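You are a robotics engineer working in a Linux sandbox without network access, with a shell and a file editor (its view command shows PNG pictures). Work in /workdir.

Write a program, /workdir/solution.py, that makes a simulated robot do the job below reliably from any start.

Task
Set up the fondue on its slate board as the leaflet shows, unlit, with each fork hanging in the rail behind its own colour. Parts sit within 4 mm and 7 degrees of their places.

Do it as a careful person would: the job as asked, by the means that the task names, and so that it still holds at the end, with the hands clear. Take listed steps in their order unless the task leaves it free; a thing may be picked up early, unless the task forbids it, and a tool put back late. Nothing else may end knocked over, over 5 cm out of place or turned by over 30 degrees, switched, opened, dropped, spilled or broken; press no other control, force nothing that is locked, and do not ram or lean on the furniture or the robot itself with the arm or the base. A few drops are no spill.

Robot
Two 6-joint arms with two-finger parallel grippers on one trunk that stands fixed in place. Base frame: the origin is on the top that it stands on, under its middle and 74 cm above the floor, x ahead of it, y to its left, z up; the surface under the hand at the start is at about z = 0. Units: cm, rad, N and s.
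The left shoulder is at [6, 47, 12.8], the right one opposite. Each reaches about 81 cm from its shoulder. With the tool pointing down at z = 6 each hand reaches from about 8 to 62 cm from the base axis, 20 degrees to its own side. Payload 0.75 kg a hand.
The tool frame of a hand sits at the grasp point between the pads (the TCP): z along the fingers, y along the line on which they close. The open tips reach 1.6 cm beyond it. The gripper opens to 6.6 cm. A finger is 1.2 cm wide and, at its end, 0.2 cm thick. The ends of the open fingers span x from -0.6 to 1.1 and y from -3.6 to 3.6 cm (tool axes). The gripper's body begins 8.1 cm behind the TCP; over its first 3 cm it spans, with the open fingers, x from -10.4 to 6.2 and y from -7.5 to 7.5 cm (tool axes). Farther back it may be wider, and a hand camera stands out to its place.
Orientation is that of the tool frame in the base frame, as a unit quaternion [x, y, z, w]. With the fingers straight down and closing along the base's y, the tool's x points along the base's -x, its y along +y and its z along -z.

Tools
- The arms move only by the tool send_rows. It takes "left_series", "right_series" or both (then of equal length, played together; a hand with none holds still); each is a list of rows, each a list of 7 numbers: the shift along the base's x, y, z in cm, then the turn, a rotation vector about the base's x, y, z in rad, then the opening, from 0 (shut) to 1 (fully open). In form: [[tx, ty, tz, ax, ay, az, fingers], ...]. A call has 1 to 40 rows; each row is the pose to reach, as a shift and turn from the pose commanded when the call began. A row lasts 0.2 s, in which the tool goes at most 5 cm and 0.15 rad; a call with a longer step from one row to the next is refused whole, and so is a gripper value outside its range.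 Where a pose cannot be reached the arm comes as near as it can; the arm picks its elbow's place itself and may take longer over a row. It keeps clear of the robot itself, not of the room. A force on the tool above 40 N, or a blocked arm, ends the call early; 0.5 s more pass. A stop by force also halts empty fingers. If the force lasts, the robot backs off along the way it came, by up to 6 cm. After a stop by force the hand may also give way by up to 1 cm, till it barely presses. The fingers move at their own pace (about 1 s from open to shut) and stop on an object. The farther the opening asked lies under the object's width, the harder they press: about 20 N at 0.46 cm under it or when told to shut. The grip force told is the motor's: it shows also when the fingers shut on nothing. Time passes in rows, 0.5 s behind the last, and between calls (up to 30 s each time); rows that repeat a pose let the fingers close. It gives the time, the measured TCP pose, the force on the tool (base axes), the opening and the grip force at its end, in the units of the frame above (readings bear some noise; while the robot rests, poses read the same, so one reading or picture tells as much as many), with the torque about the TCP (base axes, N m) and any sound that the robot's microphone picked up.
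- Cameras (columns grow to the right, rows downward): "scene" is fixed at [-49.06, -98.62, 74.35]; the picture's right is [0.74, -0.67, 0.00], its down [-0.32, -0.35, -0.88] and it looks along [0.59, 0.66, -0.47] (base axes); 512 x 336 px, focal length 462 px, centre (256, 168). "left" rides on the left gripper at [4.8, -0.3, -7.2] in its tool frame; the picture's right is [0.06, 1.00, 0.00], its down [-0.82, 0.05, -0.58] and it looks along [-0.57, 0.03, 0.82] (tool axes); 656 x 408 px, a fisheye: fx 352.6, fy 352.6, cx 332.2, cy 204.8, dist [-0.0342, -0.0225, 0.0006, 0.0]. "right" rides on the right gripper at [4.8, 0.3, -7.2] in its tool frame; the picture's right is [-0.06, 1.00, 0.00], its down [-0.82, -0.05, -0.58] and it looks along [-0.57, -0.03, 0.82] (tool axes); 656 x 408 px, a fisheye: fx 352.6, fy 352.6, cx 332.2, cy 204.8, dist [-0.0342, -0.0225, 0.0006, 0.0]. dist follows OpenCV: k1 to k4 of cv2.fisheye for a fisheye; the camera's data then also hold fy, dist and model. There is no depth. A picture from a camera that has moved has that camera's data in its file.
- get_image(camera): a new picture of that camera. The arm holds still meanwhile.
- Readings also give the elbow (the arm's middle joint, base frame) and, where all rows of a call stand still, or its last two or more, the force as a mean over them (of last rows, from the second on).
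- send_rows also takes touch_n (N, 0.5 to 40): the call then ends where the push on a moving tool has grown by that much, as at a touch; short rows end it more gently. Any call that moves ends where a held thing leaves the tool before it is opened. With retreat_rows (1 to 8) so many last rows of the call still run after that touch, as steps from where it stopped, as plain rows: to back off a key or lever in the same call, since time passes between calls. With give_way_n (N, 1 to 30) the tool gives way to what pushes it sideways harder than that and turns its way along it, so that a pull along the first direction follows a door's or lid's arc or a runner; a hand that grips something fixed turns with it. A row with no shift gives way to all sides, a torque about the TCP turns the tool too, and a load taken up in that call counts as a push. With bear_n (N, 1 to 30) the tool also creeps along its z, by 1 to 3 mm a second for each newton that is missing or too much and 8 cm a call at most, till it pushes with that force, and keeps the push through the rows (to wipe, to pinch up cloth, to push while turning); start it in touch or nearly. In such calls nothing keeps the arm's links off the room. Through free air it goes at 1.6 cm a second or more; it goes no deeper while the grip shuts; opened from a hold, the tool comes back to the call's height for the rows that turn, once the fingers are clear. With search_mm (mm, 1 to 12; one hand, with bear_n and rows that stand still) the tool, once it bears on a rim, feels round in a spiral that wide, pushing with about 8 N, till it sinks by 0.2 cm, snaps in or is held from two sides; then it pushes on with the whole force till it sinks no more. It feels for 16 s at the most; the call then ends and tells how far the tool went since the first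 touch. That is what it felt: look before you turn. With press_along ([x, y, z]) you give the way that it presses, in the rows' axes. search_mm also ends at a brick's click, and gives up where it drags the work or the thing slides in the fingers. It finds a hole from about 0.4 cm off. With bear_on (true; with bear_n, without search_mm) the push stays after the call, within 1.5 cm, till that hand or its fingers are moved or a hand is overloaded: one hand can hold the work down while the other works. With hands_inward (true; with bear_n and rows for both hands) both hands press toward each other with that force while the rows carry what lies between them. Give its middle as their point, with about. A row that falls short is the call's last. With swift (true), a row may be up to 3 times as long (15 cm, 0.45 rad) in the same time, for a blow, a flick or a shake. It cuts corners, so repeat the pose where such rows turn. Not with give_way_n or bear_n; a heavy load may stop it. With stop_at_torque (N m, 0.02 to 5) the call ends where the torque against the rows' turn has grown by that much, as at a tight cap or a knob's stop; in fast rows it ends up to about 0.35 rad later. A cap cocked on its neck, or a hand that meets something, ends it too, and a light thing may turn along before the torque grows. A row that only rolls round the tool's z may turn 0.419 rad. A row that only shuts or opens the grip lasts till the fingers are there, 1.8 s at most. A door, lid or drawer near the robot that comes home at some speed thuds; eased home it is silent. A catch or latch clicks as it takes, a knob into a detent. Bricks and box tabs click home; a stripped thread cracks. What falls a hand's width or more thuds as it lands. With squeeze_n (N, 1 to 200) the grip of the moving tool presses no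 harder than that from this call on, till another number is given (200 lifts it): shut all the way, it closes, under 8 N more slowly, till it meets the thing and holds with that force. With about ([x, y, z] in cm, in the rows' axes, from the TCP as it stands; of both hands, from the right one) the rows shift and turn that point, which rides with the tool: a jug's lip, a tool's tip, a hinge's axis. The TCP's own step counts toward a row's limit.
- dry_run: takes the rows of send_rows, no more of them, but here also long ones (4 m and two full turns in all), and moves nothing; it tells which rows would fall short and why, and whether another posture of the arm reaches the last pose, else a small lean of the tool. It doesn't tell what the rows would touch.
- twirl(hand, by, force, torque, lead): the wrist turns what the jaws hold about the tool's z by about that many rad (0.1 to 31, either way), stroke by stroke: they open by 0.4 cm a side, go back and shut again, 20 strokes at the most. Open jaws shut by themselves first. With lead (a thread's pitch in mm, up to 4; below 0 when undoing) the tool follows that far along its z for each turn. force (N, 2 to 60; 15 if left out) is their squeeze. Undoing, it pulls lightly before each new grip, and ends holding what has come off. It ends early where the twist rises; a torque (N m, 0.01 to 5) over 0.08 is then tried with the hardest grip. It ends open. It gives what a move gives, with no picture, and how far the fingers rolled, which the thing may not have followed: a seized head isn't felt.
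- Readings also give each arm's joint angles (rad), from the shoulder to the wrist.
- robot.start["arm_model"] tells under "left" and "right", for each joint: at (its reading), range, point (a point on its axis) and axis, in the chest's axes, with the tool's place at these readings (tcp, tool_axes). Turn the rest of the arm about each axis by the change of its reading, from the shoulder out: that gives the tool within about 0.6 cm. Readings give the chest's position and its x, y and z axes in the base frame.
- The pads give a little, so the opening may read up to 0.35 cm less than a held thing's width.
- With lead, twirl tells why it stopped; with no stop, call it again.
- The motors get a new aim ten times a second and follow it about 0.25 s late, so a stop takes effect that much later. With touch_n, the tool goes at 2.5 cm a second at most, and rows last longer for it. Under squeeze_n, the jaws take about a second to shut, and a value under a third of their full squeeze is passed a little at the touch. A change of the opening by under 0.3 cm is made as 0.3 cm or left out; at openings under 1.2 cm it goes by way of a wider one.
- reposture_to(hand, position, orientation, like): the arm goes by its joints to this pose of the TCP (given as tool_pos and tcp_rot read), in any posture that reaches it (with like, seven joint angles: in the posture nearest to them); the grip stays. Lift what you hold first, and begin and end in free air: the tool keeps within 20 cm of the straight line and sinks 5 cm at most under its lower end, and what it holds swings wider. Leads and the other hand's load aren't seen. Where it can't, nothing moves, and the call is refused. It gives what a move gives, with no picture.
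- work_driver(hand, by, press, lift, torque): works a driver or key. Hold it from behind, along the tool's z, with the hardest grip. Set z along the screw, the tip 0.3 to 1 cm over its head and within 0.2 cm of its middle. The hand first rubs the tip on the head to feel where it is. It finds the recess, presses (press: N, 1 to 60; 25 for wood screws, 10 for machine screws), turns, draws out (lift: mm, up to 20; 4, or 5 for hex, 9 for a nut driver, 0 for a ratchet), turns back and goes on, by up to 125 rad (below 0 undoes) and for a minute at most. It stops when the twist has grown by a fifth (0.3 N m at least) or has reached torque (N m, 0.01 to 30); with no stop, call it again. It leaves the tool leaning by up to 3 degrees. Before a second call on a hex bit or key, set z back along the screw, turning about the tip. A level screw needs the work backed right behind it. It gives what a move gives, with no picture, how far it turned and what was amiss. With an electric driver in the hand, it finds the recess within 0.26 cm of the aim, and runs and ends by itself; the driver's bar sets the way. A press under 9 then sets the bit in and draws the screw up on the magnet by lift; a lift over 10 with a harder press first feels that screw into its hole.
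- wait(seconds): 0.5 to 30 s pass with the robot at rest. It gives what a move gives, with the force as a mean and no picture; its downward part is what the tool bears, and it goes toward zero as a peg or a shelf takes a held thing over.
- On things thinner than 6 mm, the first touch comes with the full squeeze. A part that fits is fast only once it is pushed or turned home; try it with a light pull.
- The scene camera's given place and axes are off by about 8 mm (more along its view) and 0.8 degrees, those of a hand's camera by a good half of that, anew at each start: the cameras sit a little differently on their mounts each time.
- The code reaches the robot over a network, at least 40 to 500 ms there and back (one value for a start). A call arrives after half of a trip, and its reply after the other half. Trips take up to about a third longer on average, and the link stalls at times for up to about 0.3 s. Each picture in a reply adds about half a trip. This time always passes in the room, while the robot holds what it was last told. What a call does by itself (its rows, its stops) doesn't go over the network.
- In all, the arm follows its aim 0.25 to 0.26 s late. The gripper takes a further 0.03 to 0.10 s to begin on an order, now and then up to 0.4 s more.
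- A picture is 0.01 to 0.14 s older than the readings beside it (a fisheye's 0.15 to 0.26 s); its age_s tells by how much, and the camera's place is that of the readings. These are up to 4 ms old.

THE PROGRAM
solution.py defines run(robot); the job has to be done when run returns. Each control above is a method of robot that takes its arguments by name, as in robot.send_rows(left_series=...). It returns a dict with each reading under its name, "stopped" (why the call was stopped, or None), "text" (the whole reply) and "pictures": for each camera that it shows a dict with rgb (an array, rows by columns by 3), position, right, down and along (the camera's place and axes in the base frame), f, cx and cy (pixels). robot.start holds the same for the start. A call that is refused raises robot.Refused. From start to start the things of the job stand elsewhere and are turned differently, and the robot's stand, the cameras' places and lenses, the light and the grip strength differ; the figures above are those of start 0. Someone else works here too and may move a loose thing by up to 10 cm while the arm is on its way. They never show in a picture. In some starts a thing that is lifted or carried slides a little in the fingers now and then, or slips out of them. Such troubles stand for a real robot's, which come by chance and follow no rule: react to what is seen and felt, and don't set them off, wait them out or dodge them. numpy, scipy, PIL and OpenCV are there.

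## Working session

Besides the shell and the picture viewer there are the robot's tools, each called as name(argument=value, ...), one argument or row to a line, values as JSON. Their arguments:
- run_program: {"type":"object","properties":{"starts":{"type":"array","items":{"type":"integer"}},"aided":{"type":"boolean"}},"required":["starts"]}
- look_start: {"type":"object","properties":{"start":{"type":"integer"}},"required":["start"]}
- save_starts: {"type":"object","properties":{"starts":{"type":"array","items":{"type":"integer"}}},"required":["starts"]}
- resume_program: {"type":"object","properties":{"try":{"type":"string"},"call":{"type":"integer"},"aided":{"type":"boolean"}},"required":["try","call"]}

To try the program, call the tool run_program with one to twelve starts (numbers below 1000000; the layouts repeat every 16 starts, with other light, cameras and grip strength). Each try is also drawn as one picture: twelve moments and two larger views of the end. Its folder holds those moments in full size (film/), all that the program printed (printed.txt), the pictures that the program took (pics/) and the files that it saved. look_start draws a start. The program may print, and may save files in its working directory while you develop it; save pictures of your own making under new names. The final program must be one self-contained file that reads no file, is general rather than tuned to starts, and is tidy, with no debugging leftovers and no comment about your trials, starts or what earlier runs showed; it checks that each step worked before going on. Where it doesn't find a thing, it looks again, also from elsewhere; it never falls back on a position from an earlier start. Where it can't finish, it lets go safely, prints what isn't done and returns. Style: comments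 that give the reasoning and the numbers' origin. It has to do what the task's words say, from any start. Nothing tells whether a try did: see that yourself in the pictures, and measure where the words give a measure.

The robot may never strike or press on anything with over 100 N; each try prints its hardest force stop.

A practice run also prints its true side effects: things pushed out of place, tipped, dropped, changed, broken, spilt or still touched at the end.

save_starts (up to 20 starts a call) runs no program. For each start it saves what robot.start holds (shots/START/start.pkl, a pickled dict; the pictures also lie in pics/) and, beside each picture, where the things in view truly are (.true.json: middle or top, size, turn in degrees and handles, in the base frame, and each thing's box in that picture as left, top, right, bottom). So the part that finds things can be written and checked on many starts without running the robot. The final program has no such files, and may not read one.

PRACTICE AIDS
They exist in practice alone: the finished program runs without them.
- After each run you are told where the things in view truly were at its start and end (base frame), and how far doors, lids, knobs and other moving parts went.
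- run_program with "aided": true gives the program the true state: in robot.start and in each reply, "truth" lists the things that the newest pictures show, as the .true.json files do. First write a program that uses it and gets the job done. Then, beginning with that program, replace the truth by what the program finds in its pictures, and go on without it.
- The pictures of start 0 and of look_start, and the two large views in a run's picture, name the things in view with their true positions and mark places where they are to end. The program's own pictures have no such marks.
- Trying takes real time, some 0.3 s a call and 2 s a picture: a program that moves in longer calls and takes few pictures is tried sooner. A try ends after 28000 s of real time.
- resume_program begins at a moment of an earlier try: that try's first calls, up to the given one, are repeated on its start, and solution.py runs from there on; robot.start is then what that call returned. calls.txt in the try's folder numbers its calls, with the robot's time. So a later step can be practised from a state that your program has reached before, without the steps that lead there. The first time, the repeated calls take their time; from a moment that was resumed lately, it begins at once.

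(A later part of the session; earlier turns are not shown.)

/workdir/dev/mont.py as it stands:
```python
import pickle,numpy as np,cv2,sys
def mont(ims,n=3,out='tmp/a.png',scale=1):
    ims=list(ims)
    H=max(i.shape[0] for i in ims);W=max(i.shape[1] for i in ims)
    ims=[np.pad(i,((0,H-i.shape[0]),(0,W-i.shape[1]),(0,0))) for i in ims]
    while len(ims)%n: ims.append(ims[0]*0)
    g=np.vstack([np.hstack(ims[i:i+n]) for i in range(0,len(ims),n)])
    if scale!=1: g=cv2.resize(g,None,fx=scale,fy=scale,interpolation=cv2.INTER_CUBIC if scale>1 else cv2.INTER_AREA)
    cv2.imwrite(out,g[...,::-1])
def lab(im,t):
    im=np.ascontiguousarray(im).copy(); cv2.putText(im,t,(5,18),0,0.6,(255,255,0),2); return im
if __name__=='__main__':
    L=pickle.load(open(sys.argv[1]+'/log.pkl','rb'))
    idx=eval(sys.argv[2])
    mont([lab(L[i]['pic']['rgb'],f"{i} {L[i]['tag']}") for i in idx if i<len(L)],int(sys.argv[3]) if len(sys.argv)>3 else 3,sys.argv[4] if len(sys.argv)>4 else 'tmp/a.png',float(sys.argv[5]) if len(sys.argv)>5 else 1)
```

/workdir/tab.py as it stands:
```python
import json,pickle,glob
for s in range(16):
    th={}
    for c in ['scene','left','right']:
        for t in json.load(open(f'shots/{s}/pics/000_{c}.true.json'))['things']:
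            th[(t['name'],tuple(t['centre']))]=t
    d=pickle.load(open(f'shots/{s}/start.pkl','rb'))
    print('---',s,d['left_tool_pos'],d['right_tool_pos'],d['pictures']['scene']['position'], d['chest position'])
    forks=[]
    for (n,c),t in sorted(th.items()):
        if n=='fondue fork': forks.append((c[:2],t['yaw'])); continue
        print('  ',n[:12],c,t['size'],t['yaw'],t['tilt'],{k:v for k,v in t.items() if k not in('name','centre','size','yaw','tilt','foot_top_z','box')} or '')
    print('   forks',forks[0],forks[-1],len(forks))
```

```bash
cd /workdir && python3 tab.py | head -150; cat solution.py; cat dev/cam.py; cat dev/plot.py
```

```text
--- 0 [28.13, 6.09, 27.51] [30.13, -18.26, 26.7] [-49.06 -98.62  74.35] [0.01, 0.02, 12.8]
   burner holde (13.3, 4.3, 1.1) [5.9, 5.9, 2.2] -38.0 0 
   flame regula (22.5, -9.7, 0.9) [11.2, 5.9, 1.7] -116.0 0 
   fondue board (41.3, 3.6, 6.3) [29.0, 20.0, 12.6] -89.0 0 
   fondue pot (54.8, 33.8, 3.6) [17.6, 12.7, 7.1] -109.0 0 
   fork rest (35.6, -31.5, 0.8) [24.4, 12.4, 1.6] -89.0 0 
   fuel tin (25.7, 3.4, 1.6) [5.2, 5.2, 3.2] 113.0 0 
   pot stand (36.6, 27.4, 3.5) [11.8, 11.8, 7.0] -95.0 0 
   splash guard (27.8, 49.7, 1.1) [13.2, 13.2, 2.2] 148.0 0 
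   forks ((34.0, -21.1), -89.0) ((34.5, -42.1), -89.0) 6
--- 1 [28.25, 5.8, 26.69] [38.71, -26.58, 22.74] [ -53.75 -102.36   72.38] [0.01, 0.01, 12.8]
   burner holde (23.7, -11.4, 1.1) [5.9, 5.9, 2.2] 31.0 0 
   flame regula (11.4, 5.8, 0.9) [11.2, 5.9, 1.7] 110.0 0 
   fondue board (42.3, -3.1, 6.3) [29.0, 20.0, 12.6] -92.0 0 
   fondue pot (43.5, 24.6, 3.6) [17.6, 12.7, 7.1] 143.0 0 
   fork rest (33.7, -35.4, 0.8) [24.4, 12.4, 1.6] -87.0 0 
   fuel tin (13.2, -13.9, 1.6) [5.2, 5.2, 3.2] 177.0 0 
   leaflet (69.3, -33.3, 13.3) [42.0, 19.3, 26.5] -96.0 0 
   pot stand (22.0, 24.5, 3.5) [11.8, 11.8, 7.0] 67.0 0 
   splash guard (30.2, 47.4, 1.1) [13.2, 13.2, 2.2] -4.0 0 
   forks ((31.7, -25.0), -87.0) ((33.0, -46.0), -87.0) 6
--- 2 [35.06, 3.83, 22.74] [30.29, -18.14, 26.77] [-4.000e-02 -9.849e+01  4.069e+01] [0.02, -0.01, 12.81]
   burner holde (34.4, 19.1, 1.1) [5.9, 5.9, 2.2] -102.0 0 
   flame regula (23.5, -9.4, 0.9) [11.2, 5.9, 1.7] -25.0 0 
   fondue board (48.4, -1.3, 6.3) [29.0, 20.0, 12.6] -2.0 0 
   fondue pot (47.9, 31.5, 3.6) [17.6, 12.7, 7.1] -176.0 0 
   fork rest (28.7, -35.3, 0.8) [24.4, 12.4, 1.6] -68.0 0 
   fuel tin (17.4, 8.6, 1.6) [5.2, 5.2, 3.2] -6.0 0 
   leaflet (60.9, -39.1, 13.3) [42.0, 19.3, 26.5] -82.0 0 
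   pot stand (18.4, 23.1, 3.5) [11.8, 11.8, 7.0] 166.0 0 
   splash guard (27.5, 41.3, 1.1) [13.2, 13.2, 2.2] -133.0 0 
   forks ((23.5, -26.1), -68.0) ((31.5, -45.6), -68.0) 6
--- 3 [33.9, 9.51, 26.39] [35.66, -21.62, 22.76] [-74.75  88.66  47.98] [0.02, 0.01, 12.79]
   burner holde (32.3, 22.3, 1.1) [5.9, 5.9, 2.2] 112.0 0 
   flame regula (15.5, -2.5, 0.9) [11.2, 5.9, 1.7] -112.0 0 
   fondue board (36.2, 0.8, 6.3) [29.0, 20.0, 12.6] -95.0 0 
   fondue pot (53.5, 31.0, 3.6) [17.6, 12.7, 7.1] 46.0 0 
   fork rest (38.2, -30.8, 0.8) [24.4, 12.4, 1.6] -90.0 0 
   fuel tin (12.9, 11.4, 1.6) [5.2, 5.2, 3.2] -114.0 0 
   leaflet (65.0, -31.6, 13.3) [42.0, 19.3, 26.5] -86.0 0 
   pot stand (10.2, 27.4, 3.5) [11.8, 11.8, 7.0] -143.0 0 
   splash guard (29.9, 42.5, 1.1) [13.2, 13.2, 2.2] 99.0 0 
   forks ((36.9, -41.3), -90.0) ((36.9, -20.3), -90.0) 6
--- 4 [28.78, 1.05, 22.61] [36.92, -46.36, 25.03] [  18.12 -104.15   49.33] [-0.0, 0.0, 12.78]
   burner holde (19.6, -1.9, 1.1) [5.9, 5.9, 2.2] -173.0 0 
   flame regula (18.7, -22.6, 0.9) [11.2, 5.9, 1.7] -68.0 0 
   fondue board (41.5, -10.5, 6.3) [29.0, 20.0, 12.6] -91.0 0 
   fondue pot (53.6, 22.5, 3.6) [17.6, 12.7, 7.1] 152.0 0 
   fork rest (42.2, -44.1, 0.8) [24.4, 12.4, 1.6] -73.0 0 
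   fuel tin (18.5, 11.6, 1.6) [5.2, 5.2, 3.2] -99.0 0 
   leaflet (67.3, -36.4, 13.3) [42.0, 19.3, 26.5] -90.0 0 
   pot stand (29.5, 13.5, 3.5) [11.8, 11.8, 7.0] -85.0 0 
   splash guard (23.4, 29.8, 1.1) [13.2, 13.2, 2.2] -12.0 0 
   forks ((37.9, -34.4), -73.0) ((43.9, -54.5), -73.0) 6
--- 5 [31.09, 16.71, 22.77] [27.33, -9.03, 26.87] [-60.17  72.64  52.89] [0.0, 0.01, 12.8]
   burner holde (14.9, 8.8, 1.1) [5.9, 5.9, 2.2] 106.0 0 
   flame regula (12.9, -7.9, 0.9) [11.2, 5.9, 1.7] 171.0 0 
   fondue board (35.5, 5.5, 6.3) [29.0, 20.0, 12.6] -89.0 0 
   fondue pot (46.8, 36.8, 3.6) [17.6, 12.7, 7.1] -165.0 0 
   fork rest (39.0, -25.8, 0.8) [24.4, 12.4, 1.6] -91.0 0 
   fuel tin (17.5, 0.8, 1.6) [5.2, 5.2, 3.2] -178.0 0 
   leaflet (64.0, -27.8, 13.3) [42.0, 19.3, 26.5] -82.0 0 
   pot stand (8.6, 21.2, 3.5) [11.8, 11.8, 7.0] -101.0 0 
   splash guard (27.9, 56.6, 1.1) [13.2, 13.2, 2.2] 171.0 0 
   forks ((37.6, -36.3), -91.0) ((37.9, -15.3), -91.0) 6
--- 6 [34.59, 6.47, 22.62] [33.32, -25.24, 27.73] [ 26.49 -98.08  53.21] [-0.02, 0.01, 12.81]
   burner holde (18.0, 10.2, 1.1) [5.9, 5.9, 2.2] -14.0 0 
   flame regula (23.7, -7.3, 0.9) [11.2, 5.9, 1.7] -88.0 0 
   fondue board (39.9, -3.5, 6.3) [29.0, 20.0, 12.6] -91.0 0 
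   fondue pot (48.6, 26.1, 3.6) [17.6, 12.7, 7.1] -53.0 0 
   fork rest (29.0, -35.8, 0.8) [24.4, 12.4, 1.6] -71.0 0 
   fuel tin (14.7, -9.3, 1.6) [5.2, 5.2, 3.2] 145.0 0 
   leaflet (65.0, -34.7, 13.3) [42.0, 19.3, 26.5] -81.0 0 
   pot stand (29.5, 19.5, 3.5) [11.8, 11.8, 7.0] -91.0 0 
   splash guard (27.2, 44.5, 1.1) [13.2, 13.2, 2.2] 165.0 0 
   forks ((24.3, -26.4), -71.0) ((31.3, -46.2), -71.0) 6
--- 7 [32.47, 13.71, 22.67] [31.65, -15.44, 22.66] [ 12.46 -95.86  34.05] [-0.0, -0.02, 12.8]
   burner holde (13.9, 8.8, 1.1) [5.9, 5.9, 2.2] -151.0 0 
   flame regula (14.6, -3.1, 0.9) [11.2, 5.9, 1.7] 172.0 0 
   fondue board (37.5, 6.2, 6.3) [29.0, 20.0, 12.6] -90.0 0 
   fondue pot (48.5, 40.4, 3.6) [17.6, 12.7, 7.1] -62.0 0 
   fork rest (31.5, -24.1, 0.8) [24.4, 12.4, 1.6] -97.0 0 
   fuel tin (21.9, 18.2, 1.6) [5.2, 5.2, 3.2] 137.0 0 
   leaflet (54.1, -32.9, 13.3) [42.0, 19.3, 26.5] -88.0 0 
   pot stand (30.2, 34.2, 3.5) [11.8, 11.8, 7.0] -176.0 0 
   splash guard (27.5, 53.8, 1.1) [13.2, 13.2, 2.2] -74.0 0 
   forks ((28.9, -34.4), -97.0) ((31.5, -13.5), -97.0) 6
--- 8 [34.98, 4.27, 22.71] [36.42, -28.55, 22.94] [  5.72  23.58 111.82] [-0.0, 0.01, 12.8]
   burner holde (35.0, 22.3, 1.1) [5.9, 5.9, 2.2] -3.0 0 
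   flame regula (21.0, -25.6, 0.9) [11.2, 5.9, 1.7] -82.0 0 
   fondue board (51.8, 0.7, 6.3) [29.0, 20.0, 12.6] -9.0 0 
   fondue pot (54.9, 28.3, 3.6) [17.6, 12.7, 7.1] -71.0 0 
   fork rest (36.2, -36.7, 0.8) [24.4, 12.4, 1.6] -96.0 0 
   fuel tin (21.2, -4.1, 1.6) [5.2, 5.2, 3.2] 64.0 0 
   leaflet (58.7, -36.3, 13.3) [42.0, 19.3, 26.5] -98.0 0 
   pot stand (22.5, 20.0, 3.5) [11.8, 11.8, 7.0] -115.0 0 
   splash guard (28.5, 42.6, 1.1) [13.2, 13.2, 2.2] 41.0 0 
   forks ((33.8, -47.0), -96.0) ((36.1, -26.2), -96.0) 6
--- 9 [33.33, 11.42, 22.69] [31.93, -14.87, 22.72] [ 25.63 -94.26  38.27] [-0.0, -0.0, 12.79]
   burner holde (17.3, 12.9, 1.1) [5.9, 5.9, 2.2] 148.0 0 
   flame regula (23.1, 1.3, 0.9) [11.2, 5.9, 1.7] 139.0 0 
   fondue board (41.9, 5.3, 6.3) [29.0, 20.0, 12.6] -91.0 0 
   fondue pot (66.1, 22.1, 3.6) [17.6, 12.7, 7.1] 28.0 0 
   fork rest (27.2, -25.8, 0.8) [24.4, 12.4, 1.6] -112.0 0 
   fuel tin (14.7, 28.7, 1.6) [5.2, 5.2, 3.2] -1.0 0 
   leaflet (67.1, -21.0, 13.3) [42.0, 19.3, 26.5] -81.0 0 
   pot stand (26.8, 28.0, 3.5) [11.8, 11.8, 7.0] -86.0 0 
   splash guard (38.6, 54.1, 1.1) [13.2, 13.2, 2.2] -180.0 0 
   forks ((22.0, -35.0), -112.0) ((30.0, -15.6), -112.0) 6
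--- 10 [28.84, 0.61, 22.61] [28.73, -20.63, 31.52] [ 19.21 100.43  39.63] [-0.0, -0.01, 12.8]
   burner holde (18.5, 2.2, 1.1) [5.9, 5.9, 2.2] -172.0 0 
   flame regula (24.8, -15.9, 0.9) [11.2, 5.9, 1.7] -80.0 0 
   fondue board (41.9, -3.4, 6.3) [29.0, 20.0, 12.6] -91.0 0 
   fondue pot (54.3, 24.9, 3.6) [17.6, 12.7, 7.1] -28.0 0 
   fork rest (37.2, -37.3, 0.8) [24.4, 12.4, 1.6] -123.0 0 
   fuel tin (16.0, -10.0, 1.6) [5.2, 5.2, 3.2] 160.0 0 
   pot stand (22.5, 23.1, 3.5) [11.8, 11.8, 7.0] -178.0 0 
   splash guard (25.2, 44.7, 1.1) [13.2, 13.2, 2.2] -86.0 0 
   forks ((30.5, -45.5), -123.0) ((41.7, -27.8), -123.0) 6
--- 11 [33.44, 11.08, 22.62] [36.39, -20.18, 22.71] [-86.15  79.9   67.05] [-0.01, 0.01, 12.81]
   burner holde (13.5, 17.6, 1.1) [5.9, 5.9, 2.2] 117.0 0 
   flame regula (10.3, -15.6, 0.9) [11.2, 5.9, 1.7] -91.0 0 
   fondue board (37.2, 2.0, 6.3) [29.0, 20.0, 12.6] -92.0 0 
   fondue pot (46.1, 33.1, 3.6) [17.6, 12.7, 7.1] 156.0 0 
   fork rest (32.9, -29.8, 0.8) [24.4, 12.4, 1.6] -120.0 0 
   fuel tin (17.1, -0.3, 1.6) [5.2, 5.2, 3.2] 174.0 0 
   leaflet (63.5, -21.1, 13.3) [42.0, 19.3, 26.5] -80.0 0 
   pot stand (21.9, 29.7, 3.5) [11.8, 11.8, 7.0] -96.0 0 
   splash guard (22.9, 50.9, 1.1) [13.2, 13.2, 2.2] -141.0 0 
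   forks ((26.5, -38.3), -120.0) ((37.0, -20.1), -120.0) 6
--- 12 [39.7, 47.1, 30.57] [35.43, -42.52, 31.13] [-64.02 -93.43  70.96] [0.01, 0.01, 12.8]
   burner holde (14.3, -3.6, 1.1) [5.9, 5.9, 2.2] -102.0 0 
   flame regula (16.8, -23.3, 0.9) [11.2, 5.9, 1.7] -10.0 0 
   fondue board (36.9, -9.4, 6.3) [29.0, 20.0, 12.6] -91.0 0 
   fondue pot (43.1, 18.5, 3.6) [17.6, 12.7, 7.1] -1.0 0 
   fork rest (34.0, -41.4, 0.8) [24.4, 12.4, 1.6] -82.0 0 
   fuel tin (17.7, -13.5, 1.6) [5.2, 5.2, 3.2] 103.0 0 
   leaflet (64.4, -39.7, 13.3) [42.0, 19.3, 26.5] -102.0 0 
   pot stand (24.7, 14.4, 3.5) [11.8, 11.8, 7.0] -97.0 0 
   splash guard (33.0, 39.7, 1.1) [13.2, 13.2, 2.2] -42.0 0 
   forks ((31.3, -31.2), -82.0) ((34.2, -52.0), -82.0) 6
--- 13 [34.24, 8.24, 22.81] [35.43, -21.83, 22.86] [-28.12 -65.56  78.62] [0.0, -0.01, 12.8]
   burner holde (25.0, -3.7, 1.1) [5.9, 5.9, 2.2] -98.0 0 
   flame regula (14.2, 3.0, 0.9) [11.2, 5.9, 1.7] -110.0 0 
   fondue board (46.8, -1.2, 6.3) [29.0, 20.0, 12.6] -174.0 0 
   fondue pot (52.9, 22.9, 3.6) [17.6, 12.7, 7.1] -65.0 0 
   fork rest (27.6, -30.8, 0.8) [24.4, 12.4, 1.6] -85.0 0 
   fuel tin (21.1, 18.6, 1.6) [5.2, 5.2, 3.2] 103.0 0 
   leaflet (57.3, -40.1, 13.3) [42.0, 19.3, 26.5] -90.0 0 
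   pot stand (33.9, 21.9, 3.5) [11.8, 11.8, 7.0] 119.0 0 
import numpy as np, cv2, pickle, time
from scipy.spatial.transform import Rotation as Rot
DOWN=np.diag([-1.,1,-1])
def rz(a): c,s=np.cos(a),np.sin(a); return np.array([[c,-s,0],[s,c,0],[0,0,1.]])
def ry(a): c,s=np.cos(a),np.sin(a); return np.array([[c,0,s],[0,1.,0],[-s,0,c]])
def rx(a): c,s=np.cos(a),np.sin(a); return np.array([[1.,0,0],[0,c,-s],[0,s,c]])
SH={'left':np.array([6,47,12.8]),'right':np.array([6,-47,12.8])}
SG={'left':-1,'right':1}
L1,A1,L2,L3=30.585,0.19595,30.0,19.97
LO=np.array([-3.054,-1.815,0.035,-3.054,-1.8326,-3.054]);HI=np.array([3.054,1.2217,3.1067,3.054,2.199,3.054])
def fk(h,q):
    s=SG[h]; R=rz(s*q[0]); e=SH[h]+R@ry(q[1]+A1)[:,2]*L1
    R=R@ry(q[1]+q[2]); w=e+R[:,2]*L2
    R=R@rz(s*q[3])@ry(q[4])@rz(s*q[5])
    return w+R[:,2]*L3,R
def ik(h,p,R,flip=False):
    s=SG[h]; w=p-R[:,2]*L3-SH[h]; a=np.arctan2(w[1],w[0]); r=np.hypot(w[0],w[1]); d=np.linalg.norm(w)
    c=(d*d-L1*L1-L2*L2)/(2*L1*L2)
    if abs(c)>1: return None
    b=np.arccos(c); u=np.arctan2(r,w[2])-np.arctan2(L2*np.sin(b),L1+L2*c)
    M=(rz(a)@ry(u+b)).T@R
    q5=np.arccos(np.clip(M[2,2],-1,1)); k=-1 if flip else 1
    q=np.array([s*a,u-A1,b+A1,s*np.arctan2(k*M[1,2],k*M[0,2]),k*q5,s*np.arctan2(k*M[2,1],-k*M[2,0])])
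    if (q<LO).any() or (q>HI).any(): return None
    return q
def q6(j): return np.array(j)[[0,1,3,4,5,6]]
LOG=[]
class Arm:
    def __init__(s,robot,h):
        s.r=robot;s.h=h;s.last=robot.start
        s.p,s.R=s.meas(); s.g=1.0
    def meas(s):
        return np.array(s.last[s.h+'_tool_pos'],float),Rot.from_quat(s.last[s.h+'_tcp_rot']).as_matrix()
    def go(s,p=None,R=None,g=None,step=4.0,hold=1,**kw):
        p=s.p if p is None else np.array(p,float); R=s.R if R is None else R
        if g is not None: s.g=g
        if ik(s.h,p,R) is None: print('UNREACH',p); return None
        d=p-s.p; w=Rot.from_matrix(R@s.R.T).as_rotvec()
        n=int(max(1,np.ceil(np.linalg.norm(d)/step),np.ceil(np.linalg.norm(w)/0.14)))
        rows=[[*(d*k/n),*(w*k/n),s.g] for k in range(1,n+1)]
        rows+= [rows[-1]]*hold
        rows=[[float(x) for x in r] for r in rows]
        s.last=s.r.send_rows(**{s.h+'_series':rows},**kw)
        s.p,s.R=p,R
        pm,Rm=s.meas()
        LOG.append(dict(tag='go',h=s.h,p=p,R=R,kw=kw,last={k:v for k,v in s.last.items() if k not in('pictures',)}))
        return s.last
    def view(s,target,dist,az,tilt,roll=0,off=0.25,**kw):
        R=rz(az)@ry(-tilt)@DOWN@rz(roll)
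        d=R@np.array([-np.sin(off),0,np.cos(off)])
        p=np.array(target)-d*dist-R@np.array([4.8,0,-7.2])
        return s.go(p,R,**kw)
    def pic(s,tag='',cam=None):
        r=s.r.get_image(camera=cam or s.h)
        LOG.append(dict(tag=tag,cam=cam or s.h,pic=r['pictures'][cam or s.h],truth=r.get('truth'),last={k:v for k,v in s.last.items() if k not in('pictures','text')})); return r
def dump():
    pickle.dump(LOG,open('log.pkl','wb'))
def run(robot):
    a=Arm(robot,'right'); l=Arm(robot,'left')
    l.go([25,40,30]); rng=np.random.default_rng(0)
    for k in range(24):
        while True:
            p=np.array([42,-8,27])+rng.uniform(-6,6,3)*[1,1,.6]; R=rz(rng.uniform(-.2,.2))@ry(-rng.uniform(1.3,1.6))@DOWN if k<16 else rz(rng.uniform(.4,1.2))@ry(-rng.uniform(.4,.8))@DOWN
            q=ik('right',p,R)
            if q is not None and q[2]>.6: break
        tip=np.array([13.,0,0]) if k<16 else np.zeros(3)
        a.go(p,R,hold=0); goal=p+R@tip; LOG[-1].update(k=k,goal=goal,tip=tip)
        for i in range(9):
            pm,Rm=a.meas(); e=goal-pm-Rm@tip
            a.go(a.p+e*[1,1,.5 if k%2 else 0],hold=0); LOG[-1].update(k=k,goal=goal,tip=tip)
    l.go([30,18,24],rz(-1.3)@ry(-1.1)@DOWN); l.go([30,18,24],rz(-1.57)@ry(-1.25)@DOWN)
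    a.go([40,-12,20],rz(0)@ry(-1.57)@DOWN,g=.3); l.last=a.last; l.pic('grip')
    a.go([40,-12,20],rz(0)@ry(-1.57)@DOWN@rz(1.57),g=.3); l.last=a.last; l.pic('grip')
    a.go(g=1,hold=5); l.last=a.last; l.pic('grip')
    l.go([32,18,24],rz(-2.4)@ry(-1.25)@DOWN); l.pic('pole')
    dump()
import numpy as np, cv2
def camRT(p):
    R=np.stack([p['right'],p['down'],p['along']],1); u,_,v=np.linalg.svd(R); return u@v,np.array(p['position'],float)
def projc(p,X):
    r=np.hypot(X[...,0],X[...,1])+1e-12
    if 'dist' in p:
        th=np.arctan2(r,X[...,2]); k=p['dist']; t2=th*th
        s=th*(1+t2*(k[0]+t2*(k[1]+t2*(k[2]+t2*k[3]))))/r
    else: s=1/X[...,2]
    return np.stack([p['cx']+p['f']*s*X[...,0],p['cy']+p.get('fy',p['f'])*s*X[...,1]],-1)
def proj(p,X,RT=None):
    R,T=RT or camRT(p); return projc(p,(np.asarray(X,float)-T)@R)
def rayc(p,uv):
    uv=np.asarray(uv,float)
    x=(uv[...,0]-p['cx'])/p['f'];y=(uv[...,1]-p['cy'])/p.get('fy',p['f']); d=np.hypot(x,y)+1e-12
    if 'dist' in p:
        th=d.copy();k=p['dist']
        for _ in range(12): t2=th*th; th=d/(1+t2*(k[0]+t2*(k[1]+t2*(k[2]+t2*k[3]))))
    else: th=np.arctan(d)
    return np.stack([np.sin(th)*x/d,np.sin(th)*y/d,np.cos(th)],-1)
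def onplane(p,uv,z,RT=None):
    R,T=RT or camRT(p); d=rayc(p,uv)@R.T; return T+d*((z-T[2])/d[...,2])[...,None]
def ortho(p,c,z,half=16,res=0.04,RT=None):
    g=np.arange(-half,half,res); X=np.stack([c[0]-g[:,None]+0*g,c[1]-g[None]+0*g[:,None],np.full((len(g),len(g)),z)],-1)
    uv=proj(p,X,RT).astype('f4'); return cv2.remap(p['rgb'],uv[...,0],uv[...,1],cv2.INTER_CUBIC)
import numpy as np,cv2
def plot(series,title='',W=600,H=260,ylim=None):
    im=np.full((H,W,3),255,'u1');cols=[(220,0,0),(0,150,0),(0,0,230),(0,0,0),(200,120,0),(150,0,200)]
    lo,hi=ylim or (min(np.min(s) for s in series),max(np.max(s) for s in series));hi+=1e-9
    Y=lambda v:(H-15-(np.array(v)-lo)/(hi-lo)*(H-35)).astype(int)
    if lo<0<hi: cv2.line(im,(0,int(Y(0.))),(W,int(Y(0.))),(200,200,200))
    for s,c in zip(series,cols):
        P=np.c_[np.linspace(5,W-5,len(s)).astype(int),Y(s)];cv2.polylines(im,[P.astype('i4')],False,c)
        for p in P: cv2.circle(im,tuple(int(v) for v in p),2,c,-1)
    cv2.putText(im,f'{title} [{lo:.3f},{hi:.3f}]',(5,14),0,.5,(0,0,0));im[:,0]=0;im[0]=0;return im
```

View /workdir/start0/pics/000_scene.png

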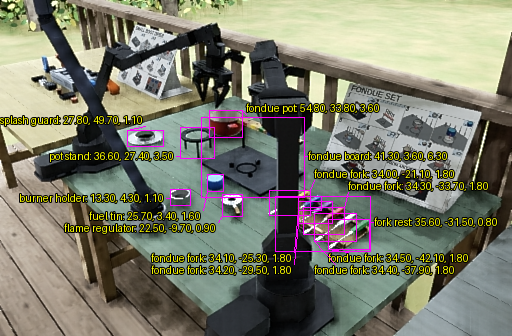

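```bash
cd /workdir && python3 -c "
import pickle
L=pickle.load(open('runs/004_start7/log.pkl','rb'))
print(len(L)); print([(i,l['tag']) for i,l in enumerate(L)])
print(L[0].keys())
"; ls runs/004_start7 runs/003_start7 tmp
```

```text
28
[(0, 'ring'), (1, 'ring'), (2, 'ring'), (3, 'holder'), (4, 'holder'), (5, 'holder'), (6, 'tin'), (7, 'tin'), (8, 'tin'), (9, 'stand'), (10, 'stand'), (11, 'stand'), (12, 'pot'), (13, 'pot'), (14, 'pot'), (15, 'guard'), (16, 'guard'), (17, 'reg'), (18, 'reg'), (19, 'reg'), (20, 'forks'), (21, 'forks'), (22, 'forks'), (23, 'forks'), (24, 'forks'), (25, 'rail'), (26, 'rail'), (27, 'rail')]
dict_keys(['tag', 'cam', 'pic', 'truth', 'last'])
runs/003_start7:
calls.txt
film
film.png
log.pkl
pics
printed.txt
solution.py

runs/004_start7:
calls.txt
film
film.png
log.pkl
pics
printed.txt
solution.py

tmp:
G.pkl
a.png
all_scene.png
b.png
mounts.pkl
pnp.pkl
pnp2.pkl
pnp3.pkl
```

```bash
cd /workdir && python3 dev/mont.py runs/004_start7 "[0,3,4,6,9,10,12,13,15,16,17,18]" 3 tmp/a.png; python3 dev/mont.py runs/004_start7 "[20,21,22,23,24,25]" 3 tmp/b.png
```

```text
(no output)
```

View /workdir/tmp/a.png

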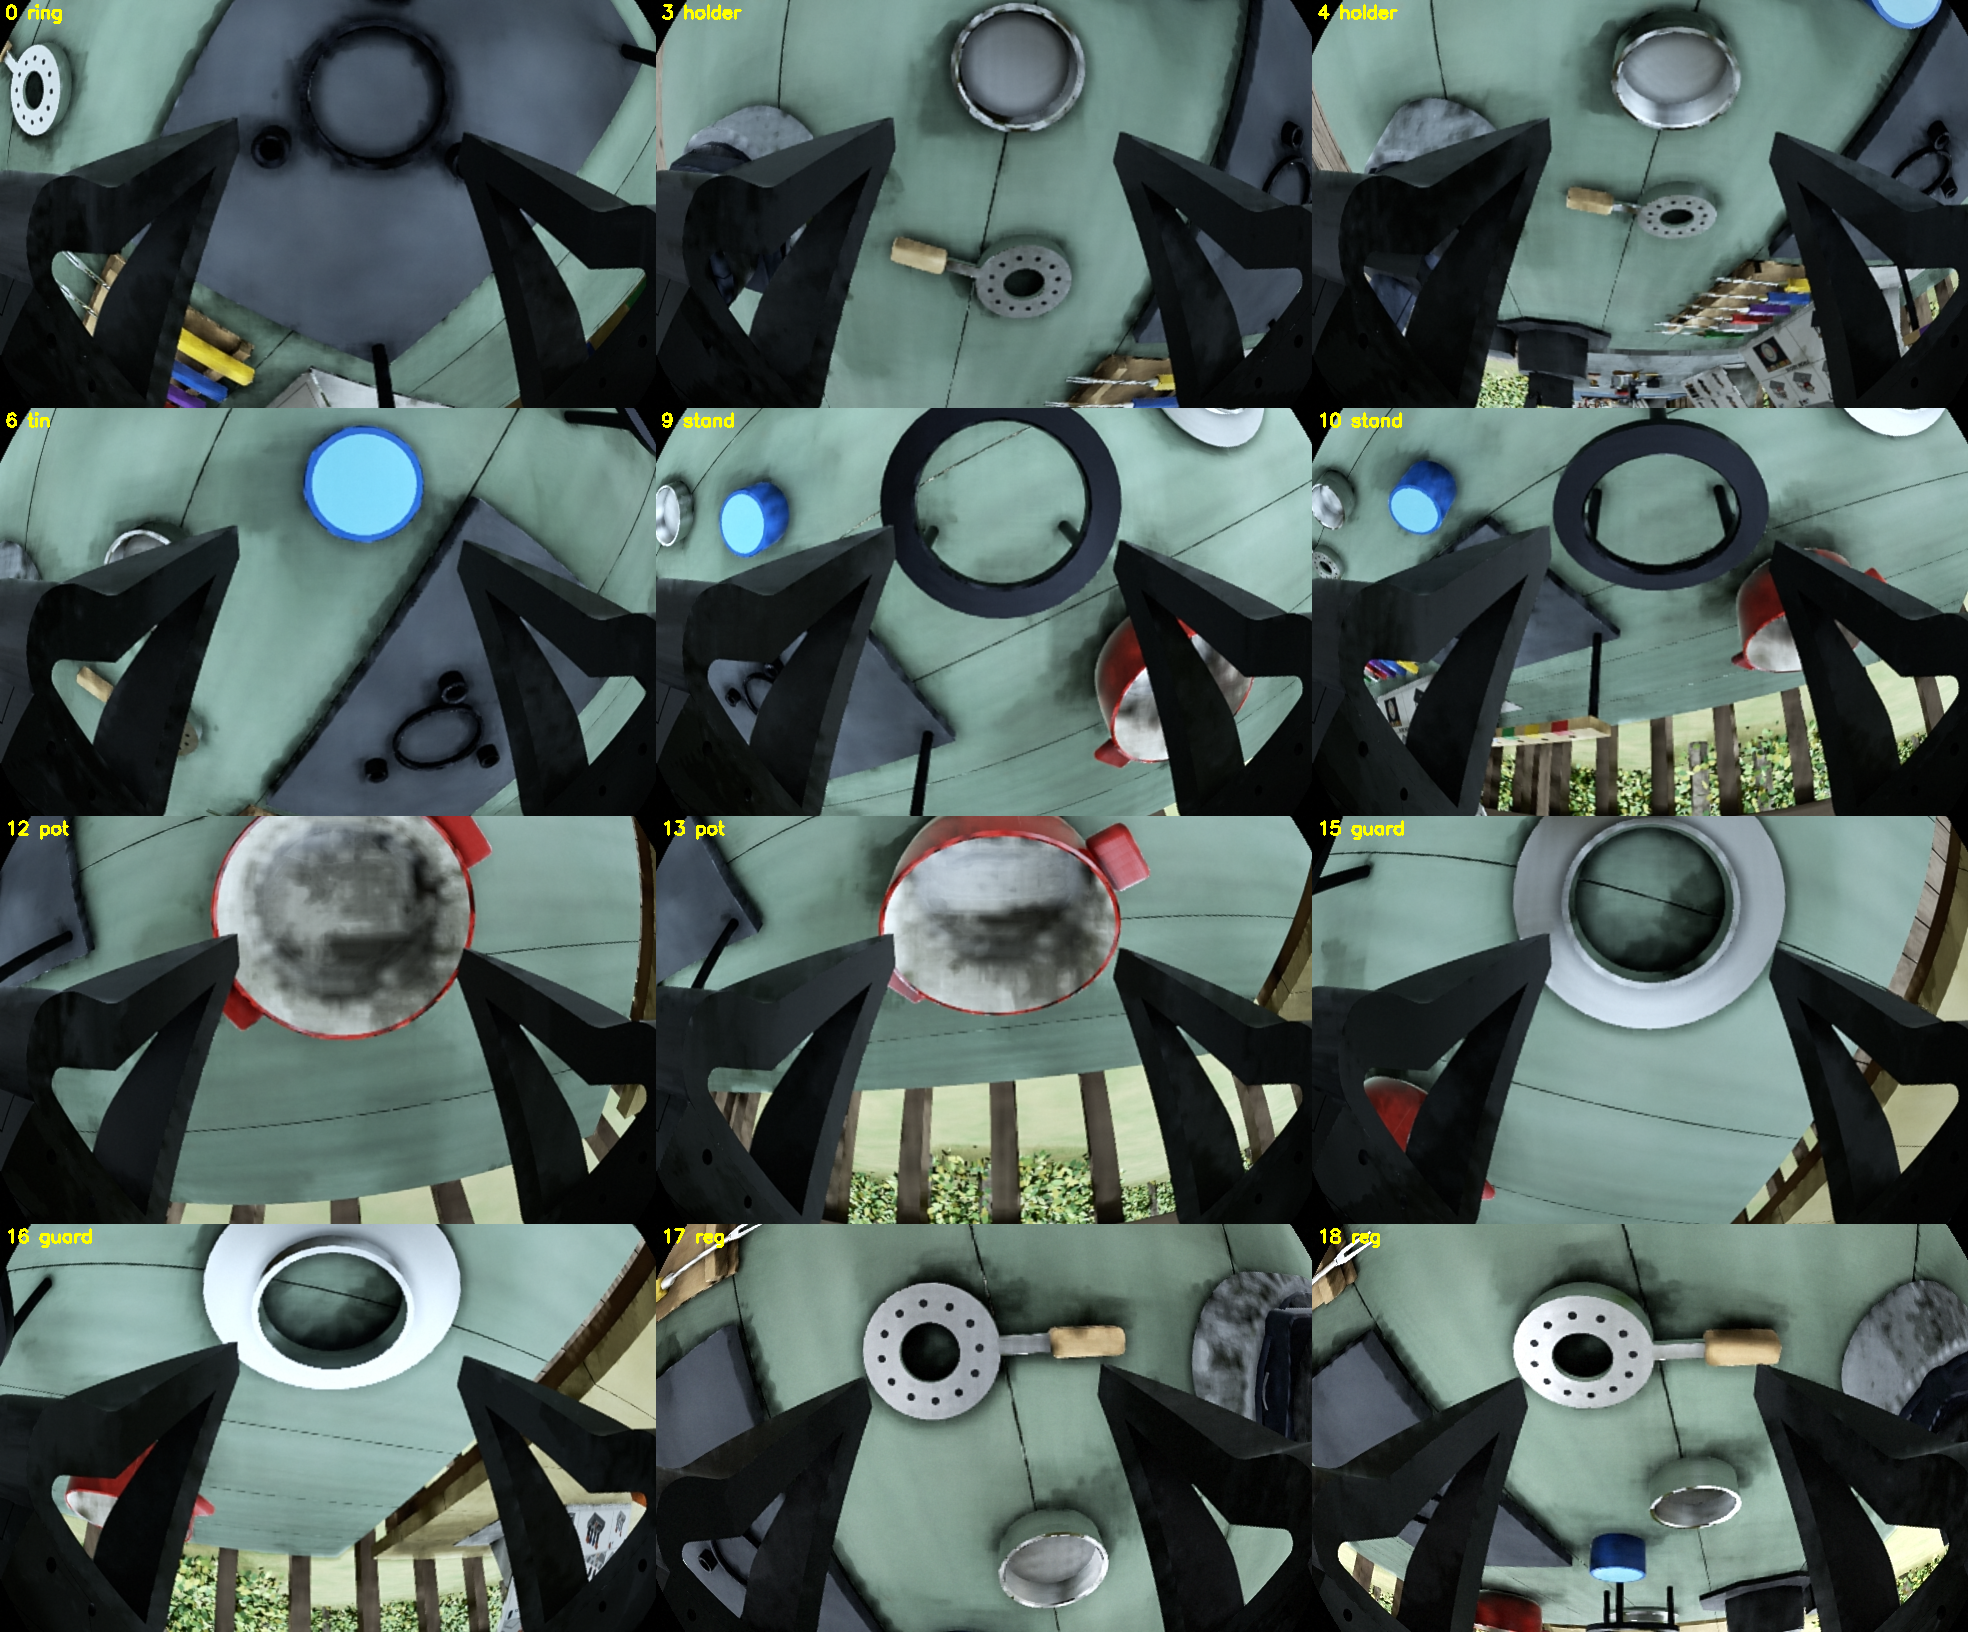

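View /workdir/tmp/b.png

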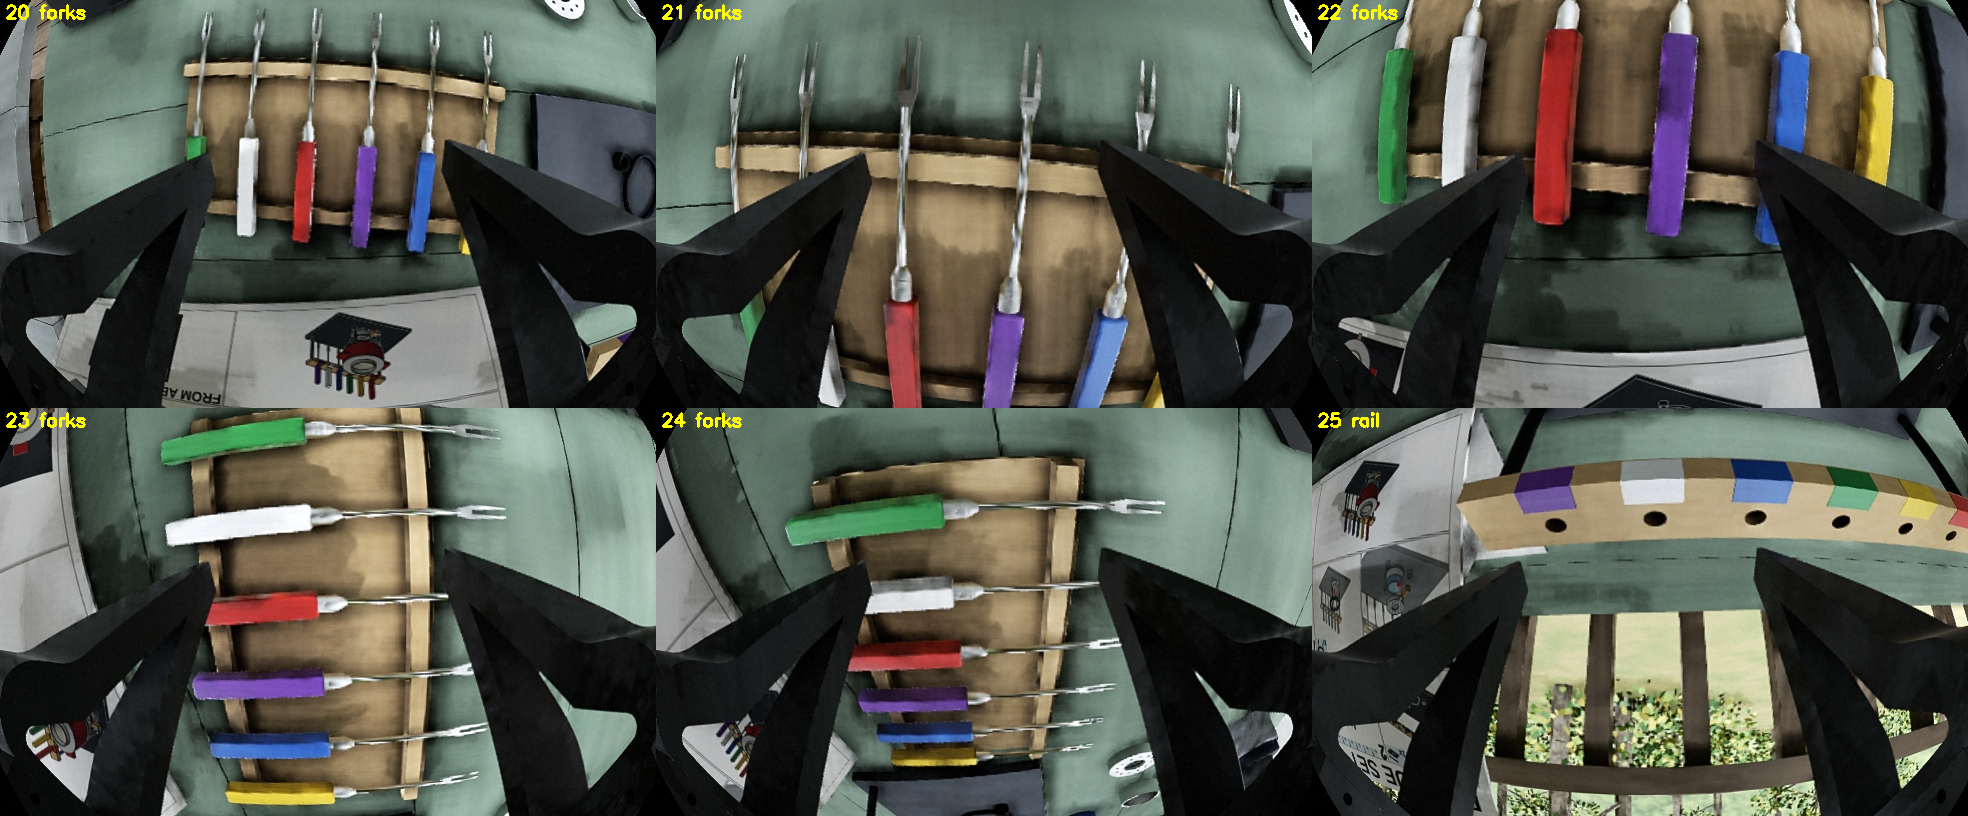

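```bash
cd /workdir && df -h . | tail -1; ls runs/004_start7/pics | head -8; du -sh runs; python3 - <<'E'
import pickle,cv2,numpy as np,glob
L=pickle.load(open('runs/004_start7/log.pkl','rb'))
fs=sorted(glob.glob('runs/004_start7/pics/*.png'))
print(len(fs),fs[:6])
for f in fs[:6]:
    im=cv2.imread(f)[...,::-1]
    if im.shape==L[0]['pic']['rgb'].shape: print(f,np.abs(im.astype(int)-L[0]['pic']['rgb']).max())
print({k:v for k,v in L[0]['pic'].items() if k!='rgb'})
print(L[20]['truth'])
d=pickle.load(open('shots/0/start.pkl','rb'))
print(d.keys()); print(d['arm_model']['left'])
E
head -20 runs/004_start7/calls.txt
```

```text
/dev/vda        252G  2.2G   79G   3% /
000_left.json
000_left.png
000_right.json
000_right.png
000_scene.json
000_scene.png
003_left.json
003_left.png
318M	runs
31 ['runs/004_start7/pics/000_left.png', 'runs/004_start7/pics/000_right.png', 'runs/004_start7/pics/000_scene.png', 'runs/004_start7/pics/003_left.png', 'runs/004_start7/pics/006_left.png', 'runs/004_start7/pics/008_left.png']
runs/004_start7/pics/000_left.png 248
runs/004_start7/pics/000_right.png 255
runs/004_start7/pics/003_left.png 0
runs/004_start7/pics/006_left.png 237
runs/004_start7/pics/008_left.png 244
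{'position': array([33.12,  8.16, 16.93]), 'right': array([ 0.7808,  0.6248, -0.0058]), 'down': array([ 0.5759, -0.7161,  0.3943]), 'along': array([ 0.2421, -0.3112, -0.9189]), 'f': 352.6, 'cx': 332.2, 'cy': 204.8, 'fy': 352.6, 'dist': array([-0.0342, -0.0225,  0.0006,  0.    ]), 'model': 'fisheye', 'age_s': 0.165}
[{'name': 'fondue board', 'centre': [37.5, 6.2, 6.3], 'size': [29.0, 20.0, 12.6], 'yaw': -90.0, 'tilt': 0, 'foot_top_z': [0.0, 12.6]}, {'name': 'burner holder', 'centre': [13.9, 8.8, 1.1], 'size': [5.9, 5.9, 2.2], 'yaw': -151.0, 'tilt': 0, 'foot_top_z': [0.0, 2.2]}, {'name': 'fuel tin', 'centre': [21.9, 18.2, 1.6], 'size': [5.2, 5.2, 3.2], 'yaw': 137.0, 'tilt': 0, 'foot_top_z': [0.0, 3.2]}, {'name': 'flame regulator', 'centre': [14.6, -3.1, 0.9], 'size': [11.2, 5.9, 1.7], 'yaw': 172.0, 'tilt': 0, 'foot_top_z': [0.0, 1.7]}, {'name': 'pot stand', 'centre': [24.2, 33.1, 3.5], 'size': [11.8, 11.8, 7.0], 'yaw': -178.0, 'tilt': 0, 'foot_top_z': [0.0, 7.0]}, {'name': 'fondue pot', 'centre': [48.5, 40.4, 3.6], 'size': [17.6, 12.7, 7.1], 'yaw': -62.0, 'tilt': 0, 'foot_top_z': [0.0, 7.1]}, {'name': 'splash guard', 'centre': [27.5, 53.8, 1.1], 'size': [13.2, 13.2, 2.2], 'yaw': -74.0, 'tilt': 0, 'foot_top_z': [0.0, 2.2]}, {'name': 'fondue fork', 'centre': [29.9, -26.0, 1.8], 'size': [1.2, 1.2, 17.0], 'yaw': -97.0, 'tilt': 90, 'foot_top_z': [1.2, 2.4]}, {'name': 'fondue fork', 'centre': [31.5, -13.5, 1.8], 'size': [1.2, 1.2, 17.0], 'yaw': -97.0, 'tilt': 90, 'foot_top_z': [1.2, 2.4]}, {'name': 'fondue fork', 'centre': [28.9, -34.4, 1.8], 'size': [1.2, 1.2, 17.0], 'yaw': -97.0, 'tilt': 90, 'foot_top_z': [1.2, 2.4]}, {'name': 'fondue fork', 'centre': [31.0, -17.7, 1.8], 'size': [1.2, 1.2, 17.0], 'yaw': -97.0, 'tilt': 90, 'foot_top_z': [1.2, 2.4]}, {'name': 'fondue fork', 'centre':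 [29.4, -30.2, 1.8], 'size': [1.2, 1.2, 17.0], 'yaw': -97.0, 'tilt': 90, 'foot_top_z': [1.2, 2.4]}, {'name': 'fondue fork', 'centre': [30.4, -21.9, 1.8], 'size': [1.2, 1.2, 17.0], 'yaw': -97.0, 'tilt': 90, 'foot_top_z': [1.2, 2.4]}, {'name': 'fork rest', 'centre': [31.5, -24.1, 0.8], 'size': [24.4, 12.4, 1.6], 'yaw': -97.0, 'tilt': 0, 'foot_top_z': [0.0, 1.6]}, {'name': 'leaflet', 'centre': [54.1, -32.9, 13.3], 'size': [42.0, 19.3, 26.5], 'yaw': -88.0, 'tilt': 0, 'foot_top_z': [0.0, 26.5]}]
dict_keys(['stopped', 'text', 't', 'left_tool_pos', 'left_tcp_rot', 'left_wrist_force', 'left_torque', 'left_grip_width', 'left_grip_force', 'left_joint angles', 'left_elbow', 'right_tool_pos', 'right_tcp_rot', 'right_wrist_force', 'right_torque', 'right_grip_width', 'right_grip_force', 'right_joint angles', 'right_elbow', 'chest position', 'chest axes', 'pictures', 'arm_model'])
{'at': [1.07355, 0.46513, 0.0, 0.74665, 0.00297, 1.94657, 1.06814], 'range': [[-3.05433, 3.05433], [-1.81514, 1.22173], [0.0, 0.0], [0.03491, 3.10669], [-3.05433, 3.05433], [-1.8326, 2.19911], [-3.05433, 3.05433]], 'point': [[6.0, 47.0, -4.8], [6.0, 47.0, 0.0], [6.0, 47.0, 0.0], [14.96, 30.49, 24.14], [23.89, 14.04, 31.17], [28.36, 5.81, 34.68], [28.25, 5.95, 24.21]], 'axis': [[0.0, 0.0, -1.0], [0.8789, 0.477, 0.0], [0.0, 0.0, 0.0], [0.8789, 0.477, 0.0], [-0.4467, 0.8229, -0.3512], [0.8794, 0.4761, -0.0028], [0.0105, -0.0135, 0.9999]], 'slides': [False, False, False, False, False, False, False], 'tcp': [28.16, 6.08, 14.71], 'tool_axes': [[-0.9999, 0.0057, 0.0098], [0.0058, 0.9999, 0.0135], [-0.0097, 0.0135, -0.9999]]}
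1 1.6 s send_rows
2 3.9 s send_rows
3 4.0 s get_image
4 5.7 s send_rows
5 5.9 s get_image
6 7.2 s send_rows
7 7.3 s get_image
8 9.1 s send_rows
9 11.1 s send_rows
10 11.2 s get_image
11 13.0 s send_rows
12 13.1 s get_image
13 14.4 s send_rows
14 14.6 s get_image
15 16.3 s send_rows
16 18.0 s send_rows
17 18.1 s get_image
18 19.9 s send_rows
19 20.1 s get_image
20 21.4 s send_rows
```

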